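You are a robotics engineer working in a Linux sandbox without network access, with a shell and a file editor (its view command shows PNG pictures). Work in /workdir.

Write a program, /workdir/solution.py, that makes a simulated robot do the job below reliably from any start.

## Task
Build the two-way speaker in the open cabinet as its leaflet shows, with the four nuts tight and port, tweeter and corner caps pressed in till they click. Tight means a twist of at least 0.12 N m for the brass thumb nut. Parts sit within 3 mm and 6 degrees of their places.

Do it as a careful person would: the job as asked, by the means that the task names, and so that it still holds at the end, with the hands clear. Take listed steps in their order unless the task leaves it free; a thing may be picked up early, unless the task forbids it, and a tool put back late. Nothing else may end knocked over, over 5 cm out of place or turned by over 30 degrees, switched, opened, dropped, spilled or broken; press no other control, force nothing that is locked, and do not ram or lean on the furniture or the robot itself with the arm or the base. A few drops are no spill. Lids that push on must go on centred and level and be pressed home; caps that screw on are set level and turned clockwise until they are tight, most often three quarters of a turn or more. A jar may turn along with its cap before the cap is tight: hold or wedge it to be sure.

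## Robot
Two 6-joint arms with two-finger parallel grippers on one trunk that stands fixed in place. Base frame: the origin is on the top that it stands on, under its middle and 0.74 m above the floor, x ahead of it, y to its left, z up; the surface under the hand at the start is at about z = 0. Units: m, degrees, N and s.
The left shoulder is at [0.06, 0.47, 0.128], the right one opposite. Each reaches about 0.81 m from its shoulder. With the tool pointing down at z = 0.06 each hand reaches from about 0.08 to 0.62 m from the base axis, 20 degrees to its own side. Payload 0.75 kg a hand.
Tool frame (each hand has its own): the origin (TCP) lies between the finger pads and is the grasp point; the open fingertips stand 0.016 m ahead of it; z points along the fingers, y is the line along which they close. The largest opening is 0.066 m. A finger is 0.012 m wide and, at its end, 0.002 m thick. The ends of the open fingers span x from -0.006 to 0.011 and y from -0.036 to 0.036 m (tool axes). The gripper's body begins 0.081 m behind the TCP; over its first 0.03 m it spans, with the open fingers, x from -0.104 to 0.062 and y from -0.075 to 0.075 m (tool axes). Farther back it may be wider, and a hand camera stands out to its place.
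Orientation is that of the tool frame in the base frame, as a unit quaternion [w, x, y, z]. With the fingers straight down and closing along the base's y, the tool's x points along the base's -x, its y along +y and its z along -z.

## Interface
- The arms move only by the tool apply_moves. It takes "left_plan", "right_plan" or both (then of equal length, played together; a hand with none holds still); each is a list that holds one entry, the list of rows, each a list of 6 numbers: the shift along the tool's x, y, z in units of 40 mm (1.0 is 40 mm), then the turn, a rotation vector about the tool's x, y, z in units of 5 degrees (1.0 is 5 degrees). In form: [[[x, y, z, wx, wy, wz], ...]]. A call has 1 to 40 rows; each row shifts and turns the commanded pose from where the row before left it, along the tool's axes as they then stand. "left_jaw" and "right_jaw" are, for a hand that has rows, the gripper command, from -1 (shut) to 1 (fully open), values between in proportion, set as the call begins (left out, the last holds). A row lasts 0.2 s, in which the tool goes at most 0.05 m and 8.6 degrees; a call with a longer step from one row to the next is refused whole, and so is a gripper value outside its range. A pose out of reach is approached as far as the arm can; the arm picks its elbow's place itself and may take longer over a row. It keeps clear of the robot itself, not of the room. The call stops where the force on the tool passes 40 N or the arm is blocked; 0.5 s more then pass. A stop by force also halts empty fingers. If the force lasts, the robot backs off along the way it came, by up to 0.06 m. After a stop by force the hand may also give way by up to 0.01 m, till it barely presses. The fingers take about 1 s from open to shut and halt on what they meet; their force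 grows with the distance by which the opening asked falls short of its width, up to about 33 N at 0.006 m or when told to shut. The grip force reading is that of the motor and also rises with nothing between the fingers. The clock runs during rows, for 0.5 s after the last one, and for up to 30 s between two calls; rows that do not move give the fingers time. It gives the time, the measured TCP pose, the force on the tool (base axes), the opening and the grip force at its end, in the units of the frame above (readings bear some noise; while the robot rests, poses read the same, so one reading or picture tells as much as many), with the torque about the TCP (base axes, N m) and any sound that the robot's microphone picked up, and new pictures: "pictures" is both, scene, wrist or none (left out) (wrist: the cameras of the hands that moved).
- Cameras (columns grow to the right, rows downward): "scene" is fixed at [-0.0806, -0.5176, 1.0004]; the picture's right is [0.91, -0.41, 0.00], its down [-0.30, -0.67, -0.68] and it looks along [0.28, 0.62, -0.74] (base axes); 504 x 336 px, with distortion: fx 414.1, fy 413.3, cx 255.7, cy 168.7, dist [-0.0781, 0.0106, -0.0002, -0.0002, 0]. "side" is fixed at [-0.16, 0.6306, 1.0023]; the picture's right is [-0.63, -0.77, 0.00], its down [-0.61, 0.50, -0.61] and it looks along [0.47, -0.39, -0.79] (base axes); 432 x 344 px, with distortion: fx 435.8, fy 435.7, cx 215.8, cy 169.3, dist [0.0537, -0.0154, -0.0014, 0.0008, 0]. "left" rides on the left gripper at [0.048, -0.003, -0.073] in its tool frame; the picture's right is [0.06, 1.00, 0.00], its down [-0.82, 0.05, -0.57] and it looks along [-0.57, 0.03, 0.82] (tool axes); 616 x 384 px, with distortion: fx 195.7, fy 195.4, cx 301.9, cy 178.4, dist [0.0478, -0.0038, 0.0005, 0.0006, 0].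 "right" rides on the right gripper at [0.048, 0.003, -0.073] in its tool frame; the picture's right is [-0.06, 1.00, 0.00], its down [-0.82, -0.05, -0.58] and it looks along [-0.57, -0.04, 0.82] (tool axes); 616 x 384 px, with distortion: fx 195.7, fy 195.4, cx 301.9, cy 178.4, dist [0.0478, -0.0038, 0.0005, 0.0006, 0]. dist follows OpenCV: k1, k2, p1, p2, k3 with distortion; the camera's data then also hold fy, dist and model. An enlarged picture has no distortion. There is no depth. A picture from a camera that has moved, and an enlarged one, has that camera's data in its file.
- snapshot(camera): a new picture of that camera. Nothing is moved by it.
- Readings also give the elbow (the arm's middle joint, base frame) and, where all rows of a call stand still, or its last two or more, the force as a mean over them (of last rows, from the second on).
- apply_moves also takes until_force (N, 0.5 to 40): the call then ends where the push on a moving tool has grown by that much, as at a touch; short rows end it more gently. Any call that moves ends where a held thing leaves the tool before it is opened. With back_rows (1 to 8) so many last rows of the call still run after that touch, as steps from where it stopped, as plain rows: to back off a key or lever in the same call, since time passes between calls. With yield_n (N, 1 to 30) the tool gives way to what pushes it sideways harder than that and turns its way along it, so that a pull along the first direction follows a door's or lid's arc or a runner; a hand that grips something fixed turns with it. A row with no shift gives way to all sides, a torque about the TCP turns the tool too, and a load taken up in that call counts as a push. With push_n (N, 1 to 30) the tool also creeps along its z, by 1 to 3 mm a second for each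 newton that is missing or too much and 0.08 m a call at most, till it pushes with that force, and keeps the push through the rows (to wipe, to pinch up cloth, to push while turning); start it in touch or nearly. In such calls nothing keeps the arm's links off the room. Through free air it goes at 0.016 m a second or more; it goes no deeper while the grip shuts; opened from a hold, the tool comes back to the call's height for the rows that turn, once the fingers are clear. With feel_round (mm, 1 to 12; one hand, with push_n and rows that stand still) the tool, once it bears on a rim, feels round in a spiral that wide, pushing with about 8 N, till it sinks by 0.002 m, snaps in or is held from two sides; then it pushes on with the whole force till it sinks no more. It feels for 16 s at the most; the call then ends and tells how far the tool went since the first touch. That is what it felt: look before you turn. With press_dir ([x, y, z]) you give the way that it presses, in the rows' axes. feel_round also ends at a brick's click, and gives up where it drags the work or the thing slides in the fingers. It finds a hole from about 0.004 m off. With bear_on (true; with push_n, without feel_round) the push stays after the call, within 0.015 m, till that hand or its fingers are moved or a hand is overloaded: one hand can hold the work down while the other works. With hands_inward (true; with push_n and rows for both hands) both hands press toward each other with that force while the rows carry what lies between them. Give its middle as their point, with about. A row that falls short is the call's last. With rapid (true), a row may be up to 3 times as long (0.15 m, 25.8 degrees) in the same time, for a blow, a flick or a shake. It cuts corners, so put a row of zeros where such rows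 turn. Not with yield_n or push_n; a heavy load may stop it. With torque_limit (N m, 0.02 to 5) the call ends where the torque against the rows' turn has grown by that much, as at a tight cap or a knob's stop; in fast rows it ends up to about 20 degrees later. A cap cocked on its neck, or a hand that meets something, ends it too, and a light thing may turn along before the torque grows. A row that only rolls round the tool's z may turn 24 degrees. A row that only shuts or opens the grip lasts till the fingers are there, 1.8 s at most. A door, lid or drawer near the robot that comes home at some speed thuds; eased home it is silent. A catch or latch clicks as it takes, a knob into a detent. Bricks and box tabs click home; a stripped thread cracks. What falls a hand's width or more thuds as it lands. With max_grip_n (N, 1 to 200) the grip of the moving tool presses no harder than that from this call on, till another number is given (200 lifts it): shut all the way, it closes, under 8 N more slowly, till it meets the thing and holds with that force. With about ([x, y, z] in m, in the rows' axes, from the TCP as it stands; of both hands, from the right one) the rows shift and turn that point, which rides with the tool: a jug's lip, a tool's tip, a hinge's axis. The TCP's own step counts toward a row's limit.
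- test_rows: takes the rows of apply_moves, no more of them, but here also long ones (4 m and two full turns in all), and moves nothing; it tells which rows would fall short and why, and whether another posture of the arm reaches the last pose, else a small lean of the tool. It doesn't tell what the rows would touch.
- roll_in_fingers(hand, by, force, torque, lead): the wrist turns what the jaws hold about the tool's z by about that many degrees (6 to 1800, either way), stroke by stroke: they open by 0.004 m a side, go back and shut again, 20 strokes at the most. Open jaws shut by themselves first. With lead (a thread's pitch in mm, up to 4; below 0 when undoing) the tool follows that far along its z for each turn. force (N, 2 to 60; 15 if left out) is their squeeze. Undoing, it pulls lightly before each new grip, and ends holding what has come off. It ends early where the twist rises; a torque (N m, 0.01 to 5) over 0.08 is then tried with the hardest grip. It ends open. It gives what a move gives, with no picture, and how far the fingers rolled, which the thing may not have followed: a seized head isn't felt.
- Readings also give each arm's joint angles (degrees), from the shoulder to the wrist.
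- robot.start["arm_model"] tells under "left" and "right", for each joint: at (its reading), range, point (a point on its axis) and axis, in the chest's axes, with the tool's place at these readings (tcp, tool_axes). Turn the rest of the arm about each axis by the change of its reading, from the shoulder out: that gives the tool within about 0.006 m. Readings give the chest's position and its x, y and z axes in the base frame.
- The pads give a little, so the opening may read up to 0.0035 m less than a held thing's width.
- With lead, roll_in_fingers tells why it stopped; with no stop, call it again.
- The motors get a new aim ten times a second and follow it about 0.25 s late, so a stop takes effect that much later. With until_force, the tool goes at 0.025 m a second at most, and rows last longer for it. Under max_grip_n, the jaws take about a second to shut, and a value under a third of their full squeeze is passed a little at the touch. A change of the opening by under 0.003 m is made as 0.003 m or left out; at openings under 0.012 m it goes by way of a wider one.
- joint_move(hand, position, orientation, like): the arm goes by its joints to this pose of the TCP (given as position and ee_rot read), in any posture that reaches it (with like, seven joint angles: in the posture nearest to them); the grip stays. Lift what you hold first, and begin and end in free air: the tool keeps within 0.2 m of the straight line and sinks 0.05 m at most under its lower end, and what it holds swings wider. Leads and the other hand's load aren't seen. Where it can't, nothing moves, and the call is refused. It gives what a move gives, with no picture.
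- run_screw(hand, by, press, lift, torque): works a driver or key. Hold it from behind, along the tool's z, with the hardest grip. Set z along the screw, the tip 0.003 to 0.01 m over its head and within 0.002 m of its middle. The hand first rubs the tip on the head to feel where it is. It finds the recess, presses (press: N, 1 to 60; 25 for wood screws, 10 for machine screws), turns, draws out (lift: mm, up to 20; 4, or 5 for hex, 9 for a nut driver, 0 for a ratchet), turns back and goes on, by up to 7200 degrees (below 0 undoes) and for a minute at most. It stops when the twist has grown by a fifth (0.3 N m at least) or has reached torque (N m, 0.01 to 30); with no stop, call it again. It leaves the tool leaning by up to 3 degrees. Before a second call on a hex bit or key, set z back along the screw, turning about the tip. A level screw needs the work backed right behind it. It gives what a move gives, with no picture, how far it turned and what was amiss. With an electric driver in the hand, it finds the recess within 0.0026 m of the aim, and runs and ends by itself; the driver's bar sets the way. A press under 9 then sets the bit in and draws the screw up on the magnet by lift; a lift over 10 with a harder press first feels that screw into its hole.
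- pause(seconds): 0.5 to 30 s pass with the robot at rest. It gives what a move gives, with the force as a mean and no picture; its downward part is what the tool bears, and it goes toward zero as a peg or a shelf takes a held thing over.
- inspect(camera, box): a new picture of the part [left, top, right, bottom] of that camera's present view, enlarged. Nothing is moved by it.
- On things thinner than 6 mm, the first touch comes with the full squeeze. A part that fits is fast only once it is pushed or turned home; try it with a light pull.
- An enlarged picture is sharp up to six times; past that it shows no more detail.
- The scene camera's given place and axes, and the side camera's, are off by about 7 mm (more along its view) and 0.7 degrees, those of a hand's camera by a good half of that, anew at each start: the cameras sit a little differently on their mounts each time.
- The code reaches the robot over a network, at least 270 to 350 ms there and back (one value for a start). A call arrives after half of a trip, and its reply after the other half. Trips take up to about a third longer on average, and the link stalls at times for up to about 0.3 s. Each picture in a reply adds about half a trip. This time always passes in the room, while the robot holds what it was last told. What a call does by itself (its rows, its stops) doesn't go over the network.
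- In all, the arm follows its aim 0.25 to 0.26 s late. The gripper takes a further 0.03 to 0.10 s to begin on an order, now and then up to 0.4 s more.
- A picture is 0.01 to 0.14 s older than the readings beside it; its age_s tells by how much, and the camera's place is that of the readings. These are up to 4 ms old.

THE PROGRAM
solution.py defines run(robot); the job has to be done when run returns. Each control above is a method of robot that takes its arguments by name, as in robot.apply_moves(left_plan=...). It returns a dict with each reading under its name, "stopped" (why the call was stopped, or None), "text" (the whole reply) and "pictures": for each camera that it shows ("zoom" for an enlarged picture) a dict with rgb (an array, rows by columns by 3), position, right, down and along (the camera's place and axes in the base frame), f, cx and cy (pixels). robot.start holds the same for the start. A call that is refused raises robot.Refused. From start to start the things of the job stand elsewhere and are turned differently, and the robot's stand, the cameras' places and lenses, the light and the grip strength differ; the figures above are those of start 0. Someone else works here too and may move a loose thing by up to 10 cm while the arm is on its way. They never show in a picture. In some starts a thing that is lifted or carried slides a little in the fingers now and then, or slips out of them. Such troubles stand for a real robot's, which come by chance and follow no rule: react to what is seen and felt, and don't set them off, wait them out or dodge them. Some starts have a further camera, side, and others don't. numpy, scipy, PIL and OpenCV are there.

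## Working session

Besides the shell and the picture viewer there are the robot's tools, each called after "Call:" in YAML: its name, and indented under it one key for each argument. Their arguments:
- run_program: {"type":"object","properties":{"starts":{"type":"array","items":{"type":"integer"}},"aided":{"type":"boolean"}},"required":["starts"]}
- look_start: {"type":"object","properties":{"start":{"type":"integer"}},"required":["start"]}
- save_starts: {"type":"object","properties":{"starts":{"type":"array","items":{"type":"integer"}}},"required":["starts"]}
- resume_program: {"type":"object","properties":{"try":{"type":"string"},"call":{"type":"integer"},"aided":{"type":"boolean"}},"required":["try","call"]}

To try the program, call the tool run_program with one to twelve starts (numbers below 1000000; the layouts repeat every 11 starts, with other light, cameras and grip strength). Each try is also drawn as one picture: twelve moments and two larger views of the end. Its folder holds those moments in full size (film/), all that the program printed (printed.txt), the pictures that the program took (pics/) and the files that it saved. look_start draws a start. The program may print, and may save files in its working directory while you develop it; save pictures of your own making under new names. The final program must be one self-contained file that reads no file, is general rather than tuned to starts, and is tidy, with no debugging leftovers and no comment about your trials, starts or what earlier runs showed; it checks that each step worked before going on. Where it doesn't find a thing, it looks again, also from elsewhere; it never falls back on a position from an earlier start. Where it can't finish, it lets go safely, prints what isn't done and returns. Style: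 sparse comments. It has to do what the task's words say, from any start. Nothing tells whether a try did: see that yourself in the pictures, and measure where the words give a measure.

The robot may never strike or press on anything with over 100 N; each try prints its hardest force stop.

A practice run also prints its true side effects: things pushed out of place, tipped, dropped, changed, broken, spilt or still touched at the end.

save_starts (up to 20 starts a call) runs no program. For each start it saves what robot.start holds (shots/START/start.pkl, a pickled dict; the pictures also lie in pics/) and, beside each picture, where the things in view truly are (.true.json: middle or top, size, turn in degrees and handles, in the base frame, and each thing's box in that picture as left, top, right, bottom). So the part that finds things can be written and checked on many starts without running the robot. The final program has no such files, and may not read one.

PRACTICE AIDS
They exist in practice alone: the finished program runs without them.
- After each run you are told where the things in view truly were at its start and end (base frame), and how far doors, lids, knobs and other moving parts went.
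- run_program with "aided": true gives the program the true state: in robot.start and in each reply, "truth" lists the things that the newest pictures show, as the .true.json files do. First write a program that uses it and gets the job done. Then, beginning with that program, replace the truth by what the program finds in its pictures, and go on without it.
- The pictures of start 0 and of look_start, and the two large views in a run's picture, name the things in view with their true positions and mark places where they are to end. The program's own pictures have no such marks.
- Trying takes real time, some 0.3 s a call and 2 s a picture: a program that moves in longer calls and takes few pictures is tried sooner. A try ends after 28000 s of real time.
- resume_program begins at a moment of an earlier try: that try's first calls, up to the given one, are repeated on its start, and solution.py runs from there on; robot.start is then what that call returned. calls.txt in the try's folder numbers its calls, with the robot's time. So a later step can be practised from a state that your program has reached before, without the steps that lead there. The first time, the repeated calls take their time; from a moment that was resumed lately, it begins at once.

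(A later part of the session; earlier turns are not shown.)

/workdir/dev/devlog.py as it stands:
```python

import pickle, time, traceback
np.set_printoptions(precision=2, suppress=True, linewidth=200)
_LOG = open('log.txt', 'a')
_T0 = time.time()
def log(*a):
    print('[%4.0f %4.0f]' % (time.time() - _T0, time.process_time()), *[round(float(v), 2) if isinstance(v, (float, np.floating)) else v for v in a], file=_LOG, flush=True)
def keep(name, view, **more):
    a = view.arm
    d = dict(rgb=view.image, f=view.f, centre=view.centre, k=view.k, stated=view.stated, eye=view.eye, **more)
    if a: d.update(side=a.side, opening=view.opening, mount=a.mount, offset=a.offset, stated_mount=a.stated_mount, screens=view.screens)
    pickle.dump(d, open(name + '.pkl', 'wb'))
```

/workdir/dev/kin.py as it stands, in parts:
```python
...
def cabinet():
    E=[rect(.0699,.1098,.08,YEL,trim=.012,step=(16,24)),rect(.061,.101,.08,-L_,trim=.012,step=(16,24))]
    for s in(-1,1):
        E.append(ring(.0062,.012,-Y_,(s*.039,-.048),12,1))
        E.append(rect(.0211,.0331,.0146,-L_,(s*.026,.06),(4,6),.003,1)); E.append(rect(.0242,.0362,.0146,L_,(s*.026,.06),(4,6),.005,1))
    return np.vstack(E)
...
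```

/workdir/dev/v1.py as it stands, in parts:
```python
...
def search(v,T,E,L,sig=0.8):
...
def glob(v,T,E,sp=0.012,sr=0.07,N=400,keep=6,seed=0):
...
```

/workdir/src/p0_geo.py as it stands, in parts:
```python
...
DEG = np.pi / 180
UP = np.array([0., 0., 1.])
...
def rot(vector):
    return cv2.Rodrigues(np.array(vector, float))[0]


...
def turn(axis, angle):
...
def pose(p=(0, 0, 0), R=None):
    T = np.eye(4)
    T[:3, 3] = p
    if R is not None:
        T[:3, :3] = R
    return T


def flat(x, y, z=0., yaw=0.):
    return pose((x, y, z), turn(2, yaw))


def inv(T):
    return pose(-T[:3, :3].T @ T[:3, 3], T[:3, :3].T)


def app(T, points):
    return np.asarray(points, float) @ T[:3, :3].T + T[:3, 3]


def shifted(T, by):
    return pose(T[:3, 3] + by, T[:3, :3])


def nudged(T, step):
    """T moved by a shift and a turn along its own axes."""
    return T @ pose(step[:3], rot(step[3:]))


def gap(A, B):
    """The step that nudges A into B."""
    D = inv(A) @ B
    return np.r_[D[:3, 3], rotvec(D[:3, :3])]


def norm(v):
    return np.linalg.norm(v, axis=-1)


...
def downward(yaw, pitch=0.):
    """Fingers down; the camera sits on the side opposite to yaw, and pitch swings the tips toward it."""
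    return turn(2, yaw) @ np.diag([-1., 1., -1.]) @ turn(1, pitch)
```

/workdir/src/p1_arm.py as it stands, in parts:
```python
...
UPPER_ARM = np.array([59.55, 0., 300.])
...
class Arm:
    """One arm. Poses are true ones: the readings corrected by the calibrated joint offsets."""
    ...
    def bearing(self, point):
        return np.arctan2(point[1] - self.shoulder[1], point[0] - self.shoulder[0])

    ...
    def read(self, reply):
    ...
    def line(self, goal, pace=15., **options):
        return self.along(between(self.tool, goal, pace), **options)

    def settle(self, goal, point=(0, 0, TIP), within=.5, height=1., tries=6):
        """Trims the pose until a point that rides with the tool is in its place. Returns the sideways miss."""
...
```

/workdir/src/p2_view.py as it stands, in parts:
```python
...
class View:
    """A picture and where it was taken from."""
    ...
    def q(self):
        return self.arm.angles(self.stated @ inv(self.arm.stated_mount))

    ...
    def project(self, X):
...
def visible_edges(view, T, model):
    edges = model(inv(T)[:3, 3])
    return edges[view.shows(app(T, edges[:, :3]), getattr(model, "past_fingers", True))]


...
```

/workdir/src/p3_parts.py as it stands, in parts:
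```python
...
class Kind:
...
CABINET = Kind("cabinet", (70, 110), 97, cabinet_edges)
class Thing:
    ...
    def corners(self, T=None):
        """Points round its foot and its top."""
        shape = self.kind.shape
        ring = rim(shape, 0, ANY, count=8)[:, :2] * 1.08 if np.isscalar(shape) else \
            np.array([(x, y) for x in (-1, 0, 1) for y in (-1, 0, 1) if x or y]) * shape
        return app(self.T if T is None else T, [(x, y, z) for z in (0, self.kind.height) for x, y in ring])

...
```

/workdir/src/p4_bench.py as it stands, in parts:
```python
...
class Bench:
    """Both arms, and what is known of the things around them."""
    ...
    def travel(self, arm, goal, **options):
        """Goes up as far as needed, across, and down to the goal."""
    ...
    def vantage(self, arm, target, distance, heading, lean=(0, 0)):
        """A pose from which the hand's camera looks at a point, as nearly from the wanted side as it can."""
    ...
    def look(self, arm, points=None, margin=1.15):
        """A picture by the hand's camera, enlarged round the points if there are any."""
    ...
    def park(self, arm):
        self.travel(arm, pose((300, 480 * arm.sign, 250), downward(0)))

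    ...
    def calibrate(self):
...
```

View /tmp/m.png

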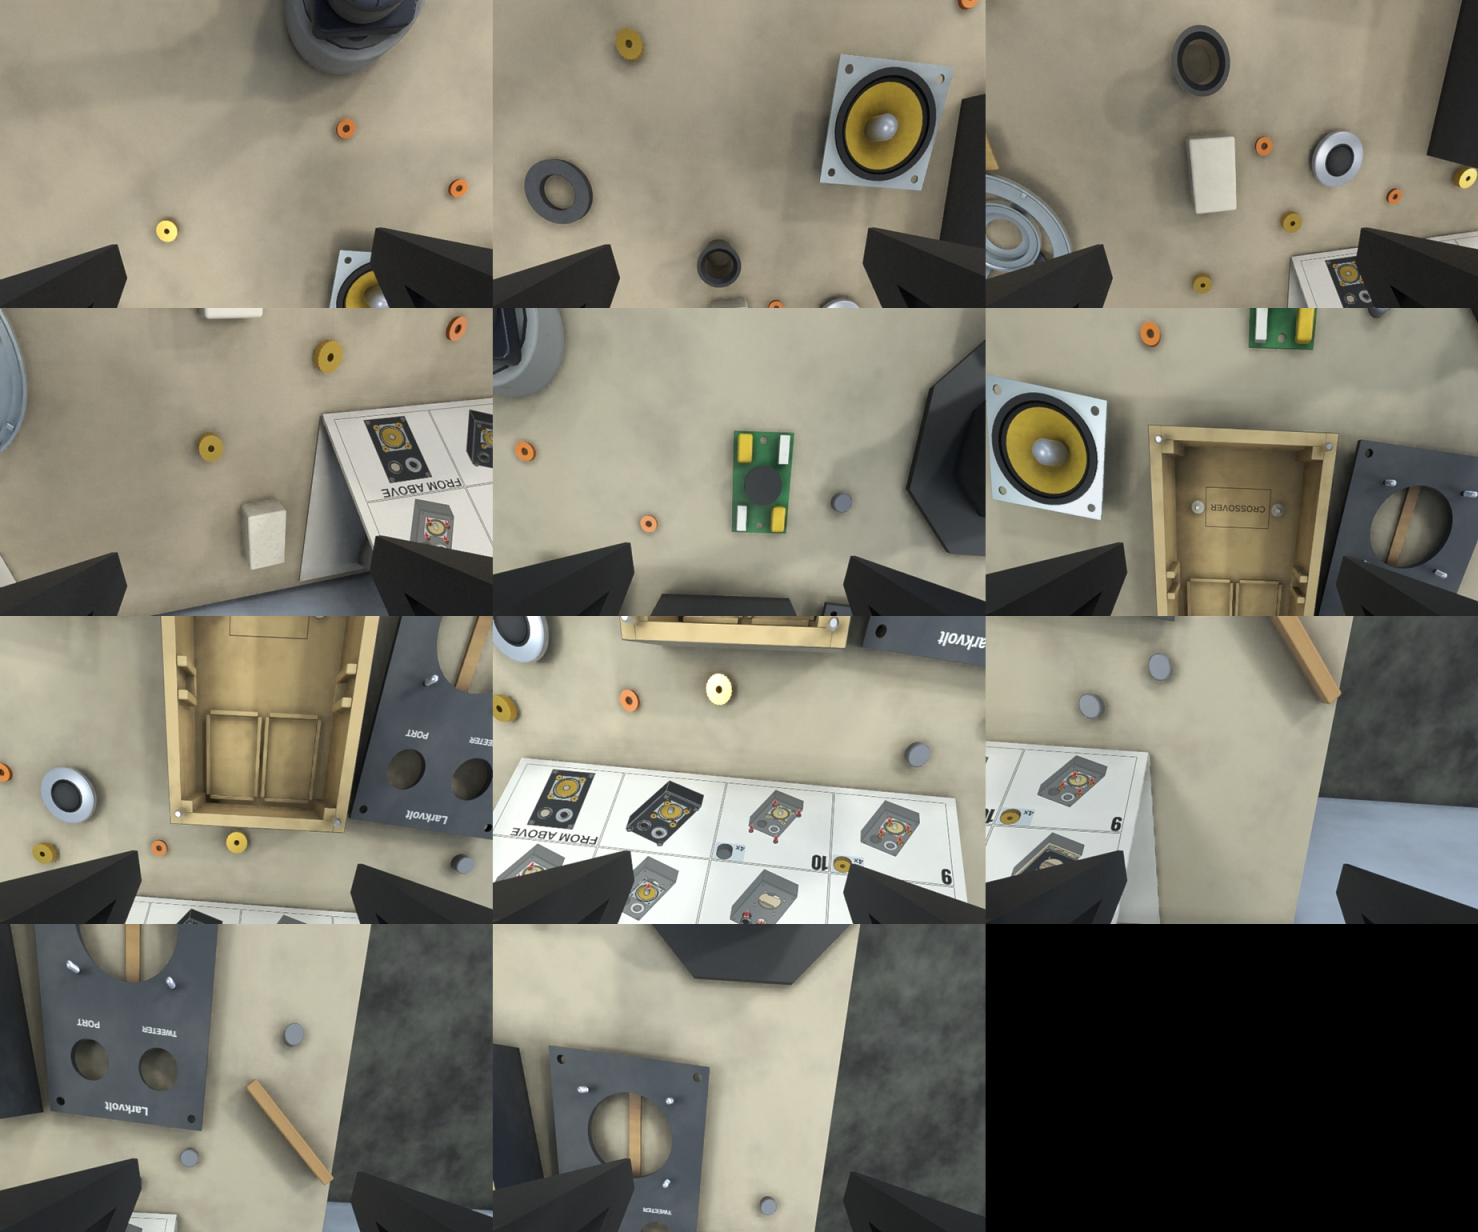

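```bash
cd /workdir; cat > dev/e5.py <<'E'
def run(robot):
    try: main(robot)
    except Exception: log(traceback.format_exc()); print('EXC')
def main(robot):
    B=Bench(robot); tr=robot.start['truth']
    c=[t for t in tr if 'cabinet' in t['name']][0]
    B.cabinet=Thing(CABINET,flat(c['centre'][0]*1000+8,c['centre'][1]*1000-8,0,-88*DEG)); B.things.append(B.cabinet)
    B.find_cabinet=lambda:None
    adj=B.adjust
    def adjust(s):
        pickle.dump([(v.arm.side,v.q,o,f.T,f.information) for v,o,f in s],open('sight.pkl','wb')); return adj(s)
    B.adjust=adjust
    B.calibrate(); log('truth',c)
    pickle.dump(dict(cab=B.cabinet.T,truth=tr,stated=[a.stated_mount for a in (B.left,B.right)]),open('state.pkl','wb'))
    n=0
    for arm,pts in((B.right,[(90,-90),(260,-90),(430,-90),(600,-90)]),(B.left,[(80,190),(230,160),(380,160),(520,180),(490,450),(340,450),(190,450)])):
        for x,y in pts:
            T=B.vantage(arm,np.array([x,y,0.]),370,0)
            if T is None: log('no vantage',x,y); continue
            B.travel(arm,T,opening=66)
            r=robot.inspect(camera=arm.side,box=[162,0,442,175]); keep(f's{n}',View(r['pictures']['zoom'],arm),truth=r.get('truth')); n+=1
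        B.park(arm)
    a=B.left; data=[]; snd=a.send
    def send(cmds,**k):
        c0,q0=a.command.copy(),a.q.copy(); r=snd(cmds,**k); data.append((tag,c0,np.array(cmds),q0,a.q.copy())); pickle.dump(data,open('servo.pkl','wb')); return r
    a.send=send
    for k in range(5):
        rng=np.random.default_rng(k); G=pose(app(B.cabinet.T,np.r_[rng.uniform(-60,60),rng.uniform(-100,100),140]),downward(rng.uniform(-1.5,.5)))
        tag='travel'; B.travel(a,shifted(G,UP*20)); tag='line'; a.line(G,6,rest=1); tag='settle'; a.settle(G,within=.2,tries=5)
    a.send=snd
    if abs(c['centre'][0]-.378)<.002 and abs(c['centre'][1]-.306)<.002:
      seen=set()
      for t in tr:
        nm=t['name'].split()[-1]; p=np.array(t['centre'])*1000
        if nm in seen or nm in('cabinet','baffle'): continue
        seen.add(nm); arm=B.left if p[1]>60 else B.right; B.park(B.right if arm is B.left else B.left)
        s=np.array(t['size'])*1000; th=Thing(Kind(nm,(s[0]/2,s[1]/2),s[2]),flat(p[0],p[1],0,t['yaw']*DEG)); b=arm.bearing(p)
        for j,(roll,ln) in enumerate([(0,.1),(0,.9),(-80,.7),(80,.7),(0,2.)]):
            h=b+roll*DEG; T=B.vantage(arm,p,165+s[0]*.5,h,turn(2,h)[:2,0]*ln)
            if T is None: continue
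            B.travel(arm,T); keep(f'c_{nm}{j}',B.look(arm,th.corners(),1.3),T=th.T)
E
cat src/p0_geo.py src/p1_arm.py src/p2_view.py src/p3_parts.py src/p4_bench.py dev/devlog.py dev/e5.py > solution.py
```

```text
(no output)
```

Call:
run_program:
  starts: [0,1,3,5,6,8,9]
  aided: true

```text
start 0: the program ran to its end; ended at 580 s after 231 calls; force stops 0; side effects: none; picture: runs/010_start0/film.png
truly, at the start (base frame, m): open speaker cabinet middle [0.378, 0.306, 0.049], turned -92.0 degrees; crossover board middle [0.084, 0.141, 0.013], turned 17.0 degrees; wooden brace middle [0.478, 0.625, 0.015], turned -180.0 degrees; damping block middle [0.257, 0.179, 0.015], turned 60.0 degrees; damping block middle [0.483, 0.115, 0.015], turned -120.0 degrees; speaker baffle middle [0.395, 0.513, 0.022], turned -92.0 degrees; square woofer middle [0.373, 0.147, 0.028], turned -95.0 degrees; orange washer middle [0.178, 0.181, 0.003], turned -175.0 degrees; orange washer middle [0.283, -0.08, 0.003], turned -157.0 degrees; orange washer middle [0.177, 0.016, 0.003], turned -62.0 degrees; orange washer middle [0.168, 0.132, 0.003], turned 95.0 degrees; port tube middle [0.363, 0.009, 0.024], turned 180.0 degrees; dome tweeter middle [0.344, -0.078, 0.014], turned 179.0 degrees; brass thumb nut middle [0.312, -0.002, 0.006], turned 174.0 degrees; grey corner cap middle [0.203, 0.334, 0.007], turned -37.0 degrees; brass thumb nut middle [0.226, 0.079, 0.006], turned -62.0 degrees
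truly, at the end (base frame, m): open speaker cabinet middle [0.378, 0.306, 0.049], turned -92.0 degrees; crossover board middle [0.084, 0.141, 0.013], turned 17.0 degrees; wooden brace middle [0.478, 0.625, 0.015], turned -180.0 degrees; damping block middle [0.257, 0.179, 0.015], turned 60.0 degrees; damping block middle [0.483, 0.115, 0.015], turned -120.0 degrees; speaker baffle middle [0.395, 0.513, 0.022], turned -92.0 degrees; square woofer middle [0.373, 0.147, 0.028], turned -95.0 degrees; orange washer middle [0.178, 0.181, 0.003], turned -175.0 degrees; orange washer middle [0.283, -0.08, 0.003], turned -157.0 degrees; orange washer middle [0.177, 0.016, 0.003], turned -62.0 degrees; orange washer middle [0.168, 0.132, 0.003], turned 95.0 degrees; port tube middle [0.363, 0.009, 0.024], turned 180.0 degrees; dome tweeter middle [0.344, -0.078, 0.014], turned 179.0 degrees; brass thumb nut middle [0.312, -0.002, 0.006], turned 174.0 degrees; grey corner cap middle [0.203, 0.334, 0.007], turned -37.0 degrees; brass thumb nut middle [0.226, 0.079, 0.006], turned -62.0 degrees

start 1: the program ran to its end; ended at 264 s after 90 calls; force stops 0; side effects: none; picture: runs/010_start1/film.png
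truly, at the start (base frame, m): open speaker cabinet middle [0.24, 0.206, 0.049], turned 93.0 degrees; crossover board middle [0.255, 0.019, 0.013], turned -94.0 degrees; wooden brace middle [0.488, 0.292, 0.015], turned 71.0 degrees; damping block middle [0.491, 0.172, 0.015], turned -7.0 degrees; damping block middle [0.274, -0.098, 0.015], turned -74.0 degrees; speaker baffle middle [0.245, 0.438, 0.026], turned 176.0 degrees; square woofer middle [0.357, 0.036, 0.028], turned -90.0 degrees; orange washer middle [0.523, -0.165, 0.003], turned 76.0 degrees; orange washer middle [0.192, 0.029, 0.003], turned -102.0 degrees; orange washer middle [0.461, -0.099, 0.003], turned -127.0 degrees; orange washer middle [0.195, -0.09, 0.003], turned 52.0 degrees; port tube middle [0.617, -0.078, 0.024], turned 8.0 degrees; dome tweeter middle [0.38, -0.129, 0.014], turned -141.0 degrees; brass thumb nut middle [0.518, -0.117, 0.006], turned 24.0 degrees; grey corner cap middle [0.384, 0.249, 0.007], turned -146.0 degrees; brass thumb nut middle [0.406, 0.12, 0.006], turned 42.0 degrees
truly, at the end (base frame, m): open speaker cabinet middle [0.24, 0.206, 0.049], turned 93.0 degrees; crossover board middle [0.255, 0.019, 0.013], turned -94.0 degrees; wooden brace middle [0.488, 0.292, 0.015], turned 71.0 degrees; damping block middle [0.491, 0.172, 0.015], turned -7.0 degrees; damping block middle [0.274, -0.098, 0.015], turned -74.0 degrees; speaker baffle middle [0.245, 0.438, 0.026], turned 176.0 degrees; square woofer middle [0.357, 0.036, 0.028], turned -90.0 degrees; orange washer middle [0.523, -0.165, 0.003], turned 76.0 degrees; orange washer middle [0.192, 0.029, 0.003], turned -102.0 degrees; orange washer middle [0.461, -0.099, 0.003], turned -127.0 degrees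; orange washer middle [0.195, -0.09, 0.003], turned 52.0 degrees; port tube middle [0.617, -0.078, 0.024], turned 8.0 degrees; dome tweeter middle [0.38, -0.129, 0.014], turned -141.0 degrees; brass thumb nut middle [0.518, -0.117, 0.006], turned 24.0 degrees; brass thumb nut middle [0.406, 0.12, 0.006], turned 42.0 degrees; grey corner cap middle [0.42, 0.337, 0.007], turned 77.0 degrees
EXC

start 3: the program ran to its end; ended at 192 s after 88 calls; force stops 0; side effects: none; picture: runs/010_start3/film.png
truly, at the start (base frame, m): open speaker cabinet middle [0.406, 0.183, 0.049], turned -90.0 degrees; crossover board middle [0.202, 0.359, 0.013], turned -153.0 degrees; wooden brace middle [0.563, 0.507, 0.015], turned 59.0 degrees; damping block middle [0.474, 0.033, 0.015], turned 69.0 degrees; damping block middle [0.14, 0.085, 0.015], turned 20.0 degrees; speaker baffle middle [0.405, 0.351, 0.026], turned -89.0 degrees; square woofer middle [0.35, 0.009, 0.028], turned -166.0 degrees; orange washer middle [0.103, -0.143, 0.003], turned 89.0 degrees; orange washer middle [0.163, -0.088, 0.003], turned 15.0 degrees; orange washer middle [0.354, -0.085, 0.003], turned 7.0 degrees; orange washer middle [0.471, -0.172, 0.003], turned -69.0 degrees; port tube middle [0.299, -0.101, 0.024], turned -99.0 degrees; dome tweeter middle [0.607, -0.099, 0.014], turned 11.0 degrees; brass thumb nut middle [0.442, -0.057, 0.006], turned 88.0 degrees; grey corner cap middle [0.236, 0.452, 0.007], turned -10.0 degrees; brass thumb nut middle [0.536, -0.09, 0.006], turned 170.0 degrees
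truly, at the end (base frame, m): open speaker cabinet middle [0.406, 0.183, 0.049], turned -90.0 degrees; crossover board middle [0.202, 0.359, 0.013], turned -153.0 degrees; wooden brace middle [0.563, 0.507, 0.015], turned 59.0 degrees; damping block middle [0.474, 0.033, 0.015], turned 69.0 degrees; damping block middle [0.14, 0.085, 0.015], turned 20.0 degrees; speaker baffle middle [0.405, 0.351, 0.026], turned -89.0 degrees; square woofer middle [0.35, 0.009, 0.028], turned -166.0 degrees; orange washer middle [0.103, -0.143, 0.003], turned 89.0 degrees; orange washer middle [0.163, -0.088, 0.003], turned 15.0 degrees; orange washer middle [0.354, -0.085, 0.003], turned 7.0 degrees; orange washer middle [0.471, -0.172, 0.003], turned -69.0 degrees; port tube middle [0.299, -0.101, 0.024], turned -99.0 degrees; dome tweeter middle [0.607, -0.099, 0.014], turned 11.0 degrees; brass thumb nut middle [0.442, -0.057, 0.006], turned 88.0 degrees; grey corner cap middle [0.236, 0.452, 0.007], turned -10.0 degrees; brass thumb nut middle [0.536, -0.09, 0.006], turned 170.0 degrees

start 5: the program ran to its end; ended at 369 s after 155 calls; force stops 0; side effects: none; picture: runs/010_start5/film.png
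truly, at the start (base frame, m): open speaker cabinet middle [0.367, 0.201, 0.049], turned -95.0 degrees; crossover board middle [0.183, 0.079, 0.013], turned -109.0 degrees; wooden brace middle [0.506, 0.476, 0.015], turned 79.0 degrees; damping block middle [0.451, 0.011, 0.015], turned -91.0 degrees; damping block middle [0.483, -0.071, 0.015], turned 180.0 degrees; speaker baffle middle [0.264, 0.445, 0.026], turned -168.0 degrees; square woofer middle [0.306, 0.042, 0.028], turned 90.0 degrees; orange washer middle [0.155, 0.225, 0.003], turned -145.0 degrees; orange washer middle [0.392, 0.053, 0.003], turned -114.0 degrees; orange washer middle [0.321, -0.126, 0.003], turned 48.0 degrees; orange washer middle [0.505, -0.159, 0.003], turned 16.0 degrees; port tube middle [0.56, -0.065, 0.024], turned 93.0 degrees; dome tweeter middle [0.259, -0.137, 0.014], turned -92.0 degrees; brass thumb nut middle [0.389, 0.005, 0.006], turned 81.0 degrees; grey corner cap middle [0.143, 0.328, 0.007], turned -120.0 degrees; brass thumb nut middle [0.414, -0.08, 0.006], turned 84.0 degrees
truly, at the end (base frame, m): open speaker cabinet middle [0.367, 0.201, 0.049], turned -95.0 degrees; crossover board middle [0.183, 0.079, 0.013], turned -109.0 degrees; wooden brace middle [0.506, 0.476, 0.015], turned 79.0 degrees; damping block middle [0.451, 0.011, 0.015], turned -91.0 degrees; damping block middle [0.483, -0.071, 0.015], turned 180.0 degrees; speaker baffle middle [0.264, 0.445, 0.026], turned -168.0 degrees; square woofer middle [0.306, 0.042, 0.028], turned 90.0 degrees; orange washer middle [0.155, 0.225, 0.003], turned -145.0 degrees; orange washer middle [0.392, 0.053, 0.003], turned -114.0 degrees; orange washer middle [0.321, -0.126, 0.003], turned 48.0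 degrees; orange washer middle [0.505, -0.159, 0.003], turned 16.0 degrees; port tube middle [0.56, -0.065, 0.024], turned 93.0 degrees; dome tweeter middle [0.259, -0.137, 0.014], turned -92.0 degrees; brass thumb nut middle [0.389, 0.005, 0.006], turned 81.0 degrees; grey corner cap middle [0.143, 0.328, 0.007], turned -120.0 degrees; brass thumb nut middle [0.414, -0.08, 0.006], turned 84.0 degrees

start 6: the program ran to its end; ended at 193 s after 91 calls; force stops 0; side effects: none; picture: runs/010_start6/film.png
truly, at the start (base frame, m): open speaker cabinet middle [0.36, 0.19, 0.049], turned -90.0 degrees; crossover board middle [0.056, 0.12, 0.013], turned -69.0 degrees; wooden brace middle [0.474, 0.506, 0.015], turned 21.0 degrees; damping block middle [0.485, 0.044, 0.015], turned -108.0 degrees; damping block middle [0.387, -0.143, 0.015], turned -149.0 degrees; speaker baffle middle [0.268, 0.355, 0.026], turned -89.0 degrees; square woofer middle [0.381, 0.012, 0.028], turned -93.0 degrees; orange washer middle [0.18, -0.072, 0.003], turned -63.0 degrees; orange washer middle [0.16, 0.025, 0.003], turned -75.0 degrees; orange washer middle [0.212, -0.033, 0.003], turned 27.0 degrees; orange washer middle [0.498, -0.161, 0.003], turned 108.0 degrees; port tube middle [0.542, -0.078, 0.024], turned 75.0 degrees; dome tweeter middle [0.634, -0.11, 0.014], turned -90.0 degrees; brass thumb nut middle [0.165, 0.095, 0.006], turned -171.0 degrees; grey corner cap middle [0.459, 0.308, 0.007], turned 150.0 degrees; brass thumb nut middle [0.306, -0.103, 0.006], turned 69.0 degrees
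truly, at the end (base frame, m): open speaker cabinet middle [0.36, 0.19, 0.049], turned -90.0 degrees; crossover board middle [0.056, 0.12, 0.013], turned -69.0 degrees; wooden brace middle [0.474, 0.506, 0.015], turned 21.0 degrees; damping block middle [0.485, 0.044, 0.015], turned -108.0 degrees; damping block middle [0.387, -0.143, 0.015], turned -149.0 degrees; speaker baffle middle [0.268, 0.355, 0.026], turned -89.0 degrees; square woofer middle [0.381, 0.012, 0.028], turned -93.0 degrees; orange washer middle [0.18, -0.072, 0.003], turned -63.0 degrees; orange washer middle [0.16, 0.025, 0.003], turned -75.0 degrees; orange washer middle [0.212, -0.033, 0.003], turned 27.0 degrees; orange washer middle [0.498, -0.161, 0.003], turned 108.0 degrees; port tube middle [0.542, -0.078, 0.024], turned 75.0 degrees; dome tweeter middle [0.634, -0.11, 0.014], turned -90.0 degrees; brass thumb nut middle [0.165, 0.095, 0.006], turned -171.0 degrees; grey corner cap middle [0.459, 0.308, 0.007], turned 150.0 degrees; brass thumb nut middle [0.306, -0.103, 0.006], turned 69.0 degrees

start 8: the program ran to its end; ended at 193 s after 90 calls; force stops 0; side effects: none; picture: runs/010_start8/film.png
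truly, at the start (base frame, m): open speaker cabinet middle [0.318, 0.188, 0.049], turned 92.0 degrees; crossover board middle [0.357, -0.172, 0.013], turned 3.0 degrees; wooden brace middle [0.089, 0.258, 0.015], turned 80.0 degrees; damping block middle [0.481, 0.072, 0.015], turned -87.0 degrees; damping block middle [0.494, -0.007, 0.015], turned -108.0 degrees; speaker baffle middle [0.361, 0.401, 0.025], turned -6.0 degrees; square woofer middle [0.357, 0.022, 0.028], turned -91.0 degrees; orange washer middle [0.122, -0.031, 0.003], turned -177.0 degrees; orange washer middle [0.201, 0.017, 0.003], turned -56.0 degrees; orange washer middle [0.135, 0.065, 0.003], turned -159.0 degrees; orange washer middle [0.206, -0.054, 0.003], turned -157.0 degrees; port tube middle [0.336, -0.085, 0.024], turned -63.0 degrees; dome tweeter middle [0.523, -0.119, 0.014], turned -79.0 degrees; brass thumb nut middle [0.087, 0.026, 0.006], turned 155.0 degrees; grey corner cap middle [0.244, 0.472, 0.007], turned -110.0 degrees; brass thumb nut middle [0.506, 0.127, 0.006], turned -142.0 degrees
truly, at the end (base frame, m): open speaker cabinet middle [0.318, 0.188, 0.049], turned 92.0 degrees; crossover board middle [0.357, -0.172, 0.013], turned 3.0 degrees; wooden brace middle [0.089, 0.258, 0.015], turned 80.0 degrees; damping block middle [0.481, 0.072, 0.015], turned -87.0 degrees; damping block middle [0.494, -0.007, 0.015], turned -108.0 degrees; speaker baffle middle [0.361, 0.401, 0.025], turned -6.0 degrees; square woofer middle [0.357, 0.022, 0.028], turned -91.0 degrees; orange washer middle [0.122, -0.031, 0.003], turned -177.0 degrees; orange washer middle [0.201, 0.017, 0.003], turned -56.0 degrees; orange washer middle [0.135, 0.065, 0.003], turned -159.0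 degrees; orange washer middle [0.206, -0.054, 0.003], turned -157.0 degrees; port tube middle [0.336, -0.085, 0.024], turned -63.0 degrees; dome tweeter middle [0.523, -0.119, 0.014], turned -79.0 degrees; brass thumb nut middle [0.087, 0.026, 0.006], turned 155.0 degrees; grey corner cap middle [0.244, 0.472, 0.007], turned -110.0 degrees; brass thumb nut middle [0.506, 0.127, 0.006], turned -142.0 degrees

start 9: the program ran to its end; ended at 190 s after 89 calls; force stops 0; side effects: none; picture: runs/010_start9/film.png
truly, at the start (base frame, m): open speaker cabinet middle [0.363, 0.187, 0.049], turned -91.0 degrees; crossover board middle [0.169, 0.126, 0.013], turned -155.0 degrees; wooden brace middle [0.407, 0.505, 0.015], turned -1.0 degrees; damping block middle [0.47, 0.069, 0.015], turned -93.0 degrees; damping block middle [0.473, -0.184, 0.015], turned 99.0 degrees; speaker baffle middle [0.392, 0.36, 0.024], turned -86.0 degrees; square woofer middle [0.327, 0.034, 0.028], turned -94.0 degrees; orange washer middle [0.252, -0.067, 0.003], turned -16.0 degrees; orange washer middle [0.391, -0.068, 0.003], turned 52.0 degrees; orange washer middle [0.035, -0.07, 0.003], turned -39.0 degrees; orange washer middle [0.246, -0.01, 0.003], turned -128.0 degrees; port tube middle [0.126, -0.033, 0.024], turned -129.0 degrees; dome tweeter middle [0.67, -0.062, 0.014], turned 49.0 degrees; brass thumb nut middle [0.419, 0.009, 0.006], turned 117.0 degrees; grey corner cap middle [0.136, 0.266, 0.007], turned -161.0 degrees; brass thumb nut middle [0.141, 0.04, 0.006], turned 54.0 degrees
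truly, at the end (base frame, m): open speaker cabinet middle [0.363, 0.187, 0.049], turned -91.0 degrees; crossover board middle [0.169, 0.126, 0.013], turned -155.0 degrees; wooden brace middle [0.407, 0.505, 0.015], turned -1.0 degrees; damping block middle [0.47, 0.069, 0.015], turned -93.0 degrees; damping block middle [0.473, -0.184, 0.015], turned 99.0 degrees; speaker baffle middle [0.392, 0.36, 0.024], turned -86.0 degrees; square woofer middle [0.327, 0.034, 0.028], turned -94.0 degrees; orange washer middle [0.252, -0.067, 0.003], turned -16.0 degrees; orange washer middle [0.391, -0.068, 0.003], turned 52.0 degrees; orange washer middle [0.035, -0.07, 0.003], turned -39.0 degrees; orange washer middle [0.246, -0.01, 0.003], turned -128.0 degrees; port tube middle [0.126, -0.033, 0.024], turned -129.0 degrees; dome tweeter middle [0.67, -0.062, 0.014], turned 49.0 degrees; brass thumb nut middle [0.419, 0.009, 0.006], turned 117.0 degrees; grey corner cap middle [0.136, 0.266, 0.007], turned -161.0 degrees; brass thumb nut middle [0.141, 0.04, 0.006], turned 54.0 degrees
```

```bash
cd /workdir/runs; for s in 1 5 0; do echo == $s; grep -E "cal " 010_start$s/log.txt | awk '{printf "%s%s:%s/%s ", substr($(NF-6),1,1),$(NF-5),$(NF-3),$(NF-1)}'; echo; done; tail -4 010_start1/log.txt; for s in 0 1 3 5 6 8 9; do grep -A1 adj 010_start$s/log.txt | tail -2 | cut -c1-330 | sed 's/  */ /g'; done; grep -A1 adj 010_start1/log.txt | sed -n 1,8p | sed 's/  */ /g'; ls 010_start0 | tr '\n' ' '
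```

```text
== 1
l0:0.97/0.98 l1:0.85/0.97 l2:0.85/0.94 l3:0.95/0.92 l4:0.96/0.95 l5:0.96/0.97 l6:0.84/0.96 l7:0.96/0.92 r0:0.81/0.96 r1:0.9/0.97 r2:0.93/0.96 r3:0.7/0.85 r4:0.62/0.93 r5:0.78/0.94 l0:0.96/0.98 l1:0.82/0.96 l2:0.79/0.95 l3:0.93/0.92 l4:0.94/0.93 l5:0.94/0.97 l6:0.88/0.97 l7:0.96/0.9 r0:0.79/0.95 r1:0.89/0.97 r2:0.93/0.96 r3:0.71/0.87 r4:0.66/0.92 r5:0.75/0.95 l0:0.96/0.98 l1:0.85/0.96 l2:0.84/0.94 l3:0.93/0.93 l4:0.94/0.94 l5:0.9/0.97 l6:0.86/0.98 l7:0.99/0.89 r0:0.8/0.96 r1:0.9/0.98 r2:0.93/0.96 r3:0.68/0.88 r4:0.62/0.93 r5:0.76/0.94 
== 5
l0:0.93/0.98 l1:0.91/0.97 l2:0.89/0.98 l3:0.93/0.96 l4:0.91/0.96 l5:1.0/0.96 l6:0.89/0.99 l7:1.0/0.99 r0:0.82/0.97 r1:0.8/0.95 r2:0.95/0.96 r3:0.89/0.93 r4:0.97/0.97 r5:0.66/0.93 r6:0.93/0.93 l0:0.95/0.97 l1:0.9/0.97 l2:0.89/0.98 l3:0.94/0.94 l4:0.81/0.96 l5:0.97/0.94 l6:0.9/0.99 l7:1.0/0.98 r0:0.86/0.97 r1:0.81/0.94 r2:0.93/0.96 r3:0.89/0.94 r4:0.99/0.97 r5:0.65/0.93 r6:0.94/0.94 l0:0.95/0.98 l1:0.93/0.98 l2:0.84/0.98 l3:0.94/0.94 l4:0.81/0.97 l5:0.96/0.95 l6:0.89/0.99 l7:1.0/0.99 r0:0.85/0.97 r1:0.82/0.93 r2:0.94/0.96 r3:0.88/0.93 r4:0.99/0.97 r5:0.6/0.94 r6:0.94/0.93 
== 0
l0:0.91/0.98 l1:0.9/0.93 l2:0.85/0.94 l3:0.99/0.95 l4:0.85/0.94 l5:0.95/0.95 l6:0.9/0.97 l7:0.88/0.99 r0:0.68/0.92 r1:0.78/0.93 r2:0.9/0.97 r3:0.89/0.92 r4:0.96/0.97 r5:0.65/0.97 r6:0.89/0.9 l0:0.9/0.97 l1:0.93/0.99 l2:0.86/0.97 l3:0.91/0.97 l4:0.84/0.98 l5:0.96/0.96 l6:0.94/0.97 l7:0.89/0.99 r0:0.7/0.94 r1:0.78/0.88 r2:0.93/0.95 r3:0.93/0.94 r4:0.91/0.98 r5:0.64/0.96 r6:0.85/0.9 l0:0.91/0.99 l1:0.89/0.96 l2:0.85/0.99 l3:0.94/0.96 l4:0.85/0.96 l5:0.96/0.95 l6:0.95/0.98 l7:0.89/0.99 r0:0.78/0.91 r1:0.78/0.88 r2:0.94/0.97 r3:0.89/0.92 r4:0.95/0.97 r5:0.62/0.96 r6:0.86/0.91 
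  File "solution.py", line 733, in calibrate
    raise Trouble("the arms could not be calibrated on the cabinet")
<run_path>.Trouble: the arms could not be calibrated on the cabinet

[ 206 22] adj [1. 1. 0.9 1.5 1.3 1. 1.2 1.4 1. 0.8 0.6 0.9 1. 0.4 0.9 0.9 0.5 0.7 1.2 0.8 1.2 1.5 0.6 1.5 0.9 1.4 1.2 1. 0.6 2. ] [[-0.19 -0.25 0.39 -0.46 1.44 2.1 0.34 0.98 0.38 -0.21 -0.33 0.32]
 [-0.32 0.06 -0.53 1.66 1.46 3.65 -1.49 -1.59 8.82 -0.18 -0. -0.23]] [372.12 308.43 -0.52] -91.37
[ 198 20] adj [ 0.7 1.4 0.8 1.1 0.6 1.2 1.2 0.7 0.9 1.4 1.2 2.1 0.8 1. 1. 1.9 3.9 1.5 2.7 2.4 3.7 1.9 2.6 3.5 15.1 2. 2.6 1. ] [[ 0.07 0.08 0.02 0.92 -0.05 -0.76 -0.31 4.11 -1.21 0.32 -0.03 0.05]
 [-0.15 0.27 -0.26 -0.36 1.58 -1.33 0.79 1.29 -1.35 0.41 -0.11 -0.06]] [238.38 204.63 -0.94] 92.84
[ 73 9] adj [0.7 1.2 1.3 1.6 1.1 1.8 1. 1.7 1. 1.1 1.1 1.2 1.1 1.1 1.4 1.4 0.9 0.7 0.9 1.5 1.2 1.3 0.7 1.5 1. 1.5 0.6 1.3 1.1 1.3] [[-0.97 0.15 -0.38 1.71 3.58 0.81 0.17 -1.49 -3.94 -0.33 0.16 -0.11]
 [ 0.04 -0.24 0.29 0.13 1.39 2.23 -0.64 -1.46 -4.35 -0.11 0.24 -0.21]] [398.26 183.95 -0.17] -89.76
[ 207 24] adj [0.4 0.5 0.8 2.2 0.6 1.4 0.7 2.4 0.8 2.1 0.9 2.3 0.5 2.4 0.6 3.3 0.6 1.2 1.4 1.7 0.6 1.1 0.7 1.8 0.7 1.5 1.5 0.7 1.5] [[-1.47 -0.15 -0.24 3.08 -0.6 1.63 -0.27 2.2 -4.05 0.48 0.26 0.16]
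 [-0.69 -0.3 -0.11 1.75 -0.65 -3.62 2.53 1.16 2.74 -0.01 -0.03 0.33]] [373.73 201.18 0.76] -95.56
[ 72 9] adj [0.8 1. 1.1 1.7 1. 1.2 0.7 1.3 0.9 1.4 0.7 1.6 0.8 1.3 0.8 1.7 1.3 1.5 2.1 1.2 1.1 1.6 0.6 1.5 0.8 2.1 1. 1.5 0.7 0.9] [[-1.29 -0.21 0.09 2.59 -0.11 -3.18 -1.46 -2.77 -0.04 -0.12 0.37 0.1 ]
 [-0.07 -0.4 0.21 0.52 -1.16 0.84 -1.29 3.01 -5.92 0.64 -0.07 -0.42]] [362.25 190.95 0.04] -90.17
[ 74 8] adj [1.1 0.7 1.1 2. 1.2 1.5 1.2 2. 1. 1.2 0.9 2.2 1. 1.7 1.3 2. 0.6 1.7 1. 1.9 1. 1.5 1.2 1.8 1.2 1.5 0.6 1.1 1.2 1.8] [[-0.45 0.11 -0.49 -0.78 0.88 -2.05 1.14 0.71 -1.08 0.07 -0.25 -0.37]
 [-0.71 -0.28 -0.33 2.99 -1.16 0.94 -4.19 1.76 2.31 0.02 -0.22 -0.05]] [321.8 191.66 0.28] 92.58
[ 72 8] adj [0.8 1.6 1.4 1.5 0.8 1.6 1.1 0.9 0.7 1. 0.7 2.2 0.9 0.7 0.8 1.8 1.2 1.5 1.2 1.5 0.9 1.8 0.9 1.2 1. 1.9 1. 2.3 0.8 1.4] [[-0.68 -0.03 -0.05 2.47 -1.14 -1.06 -0.62 -1.44 -3.23 0.02 0.07 0.06]
 [-0.34 -0.11 -0.14 -0.27 0.44 -0.97 -1.55 -1.29 2.18 -0.16 0.2 0.69]] [367.66 184.07 -0.48] -91.55
[ 4 1] adj [0.2 0. ] [[-0.01 -0.06 0.02 0.98 0.24 -0.21 -0.47 3.99 -1.1 0.11 0.1 0.07]
 [-0. -0. 0. 0. 0. 0. 0. 0. 0. 0. 0. 0. ]] [238.36 205.8 -0.01] 93.51
--
[ 8 1] adj [0.5 0.6 0.7 0.7] [[-0. -0.27 0.44 0.86 0.05 -0.74 -0.42 3.91 -1.08 0.11 0.03 0.06]
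 [ 0. 0. 0. 0. -0. -0. 0. 0. 0. 0. 0. 0. ]] [238.1 206.8 -0.66] 92.97
--
[ 12 1] adj [0.9 1.3 0.9 1.1 0.5 1.2] [[-0. -0.07 0.18 0.9 -0.14 -0.8 -0.32 4.18 -1.08 0.35 -0.02 0.06]
 [-0. 0. 0. 0. 0. 0. 0. 0. 0. 0. 0. 0. ]] [238.74 205.1 -0.86] 92.87
c_block0.pkl c_block1.pkl c_block2.pkl c_block3.pkl c_board0.pkl c_board1.pkl c_board2.pkl c_board3.pkl c_brace0.pkl c_brace1.pkl c_brace2.pkl c_brace3.pkl c_cap0.pkl c_cap2.pkl c_cap3.pkl c_nut0.pkl c_nut1.pkl c_nut2.pkl c_nut3.pkl c_tube0.pkl c_tube1.pkl c_tube2.pkl c_tube3.pkl c_tweeter0.pkl c_tweeter1.pkl c_tweeter2.pkl c_tweeter3.pkl c_washer0.pkl c_washer1.pkl c_washer2.pkl c_washer3.pkl c_woofer0.pkl c_woofer1.pkl c_woofer2.pkl c_woofer3.pkl calls.txt film film.png log.txt pics printed.txt s0.pkl s1.pkl s10.pkl s2.pkl s3.pkl s4.pkl s5.pkl s6.pkl s7.pkl s8.pkl s9.pkl servo.pkl sight.pkl solution.py state.pkl 
```

```bash
cd /workdir; cat > dev/off.py <<'E'
# offline harness: loads the src parts and rebuilds views from kept pickles
import sys,glob,pickle,os,time
for f in sorted(glob.glob('/workdir/src/p*.py')): exec(compile(open(f).read(),f,'exec'))
np.set_printoptions(precision=2,suppress=True,linewidth=200)
def log(*a): pass
def keep(*a,**k): pass
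class FakeRobot: start=pickle.load(open('/workdir/shots/0/start.pkl','rb'))
def load(f):
    d=pickle.load(open(f,'rb')); v=View.__new__(View)
    v.image=d['rgb']; v.size=np.array(v.image.shape[1::-1]); v.f,v.centre,v.k,v.stated=d['f'],d['centre'],d['k'],d['stated']; v.blurs={}; v.screens=d.get('screens',[]); v.arm=None; v.d=d
    if 'side' in d:
        v.arm=Arm(FakeRobot,d['side']); v.arm.mount,v.arm.offset,v.arm.stated_mount=d['mount'],d['offset'],d['stated_mount']; v.opening=d['opening']
    return v
def draw(v,T,model,im=None,sc=1,col=(0,0,255),frame=None):
    if im is None: im=cv2.resize(v.image[:,:,::-1].copy(),None,fx=sc,fy=sc,interpolation=cv2.INTER_CUBIC)
    C=(inv(v.eye) if frame is None else frame)@T; E=visible_edges(v,C,model)
    for p in v.project(app(C,E[:,:3])): cv2.circle(im,(int((p[0]+.5)*sc*16-8),int((p[1]+.5)*sc*16-8)),16,col,-1,cv2.LINE_AA,4)
    return im
def tile(ims,nc,sc=1,out='/tmp/m.png'):
    h=max(i.shape[0] for i in ims); w=max(i.shape[1] for i in ims); M=np.zeros((-(-len(ims)//nc)*h,nc*w,3),np.uint8)
    for k,i in enumerate(ims): M[k//nc*h:k//nc*h+i.shape[0],k%nc*w:k%nc*w+i.shape[1]]=i
    cv2.imwrite(out,cv2.resize(M,None,fx=sc,fy=sc,interpolation=cv2.INTER_AREA))
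E
cat > /tmp/a.py <<'E'
exec(open('/workdir/dev/off.py').read())
import re
def chain(q,m,X):
    R0=rot([X[3],X[4],0]); R1=R0@turn(2,-m*q[0]); R2=R1@turn(1,q[1]); R3=R2@turn(1,q[2]); R4=R3@turn(2,-m*q[3]); R5=R4@turn(1,q[4])
    e=np.array([60,470*m,128.])+X[:3]+R2@(UPPER_ARM+[0,0,X[5]]); w=e+(300+X[6])*R3[:,2]
    return pose(w+(200+X[7])*R5[:,2],R5@turn(2,-m*q[5])),e,w
def full(q,m,off,X):
    T,e,w=chain(q+off,m,X); r=norm(T[:2,3]-[60,470*m]); u=(r-350)/100
    tau=-.5*T[:3,2]@turn(2,-m*q[0])[:,0]; tau5=.5*T[:3,2]@turn(2,-m*q[0])[:,1]
    return chain(q+off+[0,X[8]*u,0,X[9]*tau5,X[10]*tau,0],m,X)[0]
for name,sx in (('base',[0]*11),('shift',[5,5,2]+[0]*8),('tilt',[5,5,2,.005,.005]+[0]*6),('links',[0]*5+[3,3,3,0,0,0]),('hand',[0]*7+[5,0,0,0]),('flex',[0]*8+[.005,.02,.02]),('all',[5,5,2,.005,.005,3,3,5,.005,.02,.02])):
  print(name); tot=[]
  for s in (0,3,5,6,8,9,1):
    S=pickle.load(open(f'runs/010_start{s}/sight.pkl','rb')); c=eval(re.search(r"truth (\{.*\})",open(f'runs/010_start{s}/log.txt').read()).group(1)) if s!=1 else dict(centre=[.24,.206],yaw=93)
    S=[x for x in S if x[0]=='left']; a=Arm(FakeRobot,'left'); floor=np.diag(np.array([.25]*3+[.07*DEG]*3)**2)
    W=[np.linalg.cholesky(np.linalg.inv(np.linalg.inv(x[4]+np.diag([1e-3]*3+[10]*3))+floor)).T for x in S]
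    sp=np.r_[[3*DEG]*6,[5]*3,[.6*DEG]*3,.4,.4,.2,1e-4,1e-4,.3*DEG,sx]; base=flat(c['centre'][0]*1000,c['centre'][1]*1000,0,c['yaw']*DEG)
    def f(x):
        y=x*sp; M=nudged(a.stated_mount,y[6:12]); C=nudged(base,y[12:18])
        return np.concatenate([x]+[w@gap(T,inv(M) if own else inv(full(q,1,y[:6],y[18:])@M)@C) for (_,q,own,T,_),w in zip(S,W)])
    r=least_squares(f,np.zeros(len(sp)),method='lm'); y=r.x*sp; tot.append(2*r.cost)
    if name in('all','shift'): print('  ',s,(y[:6]/DEG).round(1),(y[18:]/np.r_[1,1,1,DEG,DEG,1,1,1,DEG,DEG,DEG]).round(1))
  print('   chi2',np.round(tot))
E
python3 /tmp/a.py
```

```text
base
   chi2 [180. 188. 145.  23.  40. 134.  33.]
shift
   0 [ 0.3 -0.2  0.4 -0.4  1.5  2.1] [7.4 0.5 0.3 0.  0.  0.  0.  0.  0.  0.  0. ]
   3 [-0.8  0.  -0.4  1.8  3.7  0.9] [ 9.   0.6 -1.2  0.   0.   0.   0.   0.   0.   0.   0. ]
   5 [-1.   0.  -0.2  3.2 -0.7  2.7] [-3.9  3.4  0.6  0.   0.   0.   0.   0.   0.   0.   0. ]
   6 [-1.  -0.2  0.1  2.7 -0.1 -2.6] [-0.2  1.5  0.   0.   0.   0.   0.   0.   0.   0.   0. ]
   8 [ 0.5  0.2 -0.5 -0.7  0.9 -1.6] [1.4 1.2 0.2 0.  0.  0.  0.  0.  0.  0.  0. ]
   9 [-0.8 -0.  -0.1  2.6 -1.1 -0.6] [-4.6  3.1  0.1  0.   0.   0.   0.   0.   0.   0.   0. ]
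   1 [-0.2  0.   0.1  0.9 -0.1 -0.8] [0.3 0.5 1.1 0.  0.  0.  0.  0.  0.  0.  0. ]
   chi2 [20. 30. 42. 17. 39. 18. 29.]
tilt
   chi2 [20. 29. 18. 16. 24. 18. 18.]
links
   chi2 [59. 62. 56. 18. 37. 45. 31.]
hand
   chi2 [176. 181. 141.  23.  38. 134.  32.]
flex
   chi2 [ 82. 109.  69.  20.  33.  67.  32.]
all
   0 [ 0.3 -0.1  0.3 -0.4  1.5  2.1] [ 6.8  0.9  0.2  0.  -0.   1.6  0.4  1.3 -0.1  0.3  0.1]
   3 [-0.8  0.  -0.3  1.7  3.6  0.9] [ 8.8  0.5 -0.2 -0.1  0.  -0.6  0.2  0.3  0.  -0.1  0.2]
   5 [-1.2 -0.1 -0.3  3.1 -0.6  2.5] [-4.4  1.7  0.7 -0.2  0.3  0.4 -0.4  0.6  0.   0.4 -0.1]
   6 [-1.  -0.1  0.   2.7 -0.1 -2.7] [-0.4  1.2  0.5 -0.   0.1 -0.1 -0.1  0.3 -0.   0.1 -0.1]
   8 [ 0.5 -0.  -0.4 -0.8  0.9 -1.7] [ 1.8 -0.1  0.5 -0.   0.2  0.1 -0.4  0.3  0.   0.6 -0.1]
   9 [-0.8 -0.1 -0.1  2.6 -1.1 -0.6] [-4.8  3.2  0.3  0.1  0.1  0.5  0.2  0.8  0.   0.2 -0.1]
   1 [-0.1  0.2 -0.   1.  -0.1 -0.7] [ 0.4  1.6  1.   0.1 -0.2  0.4  0.2  0.3 -0.1 -0.2 -0.1]
   chi2 [19. 23. 17. 15. 22. 17. 17.]
```

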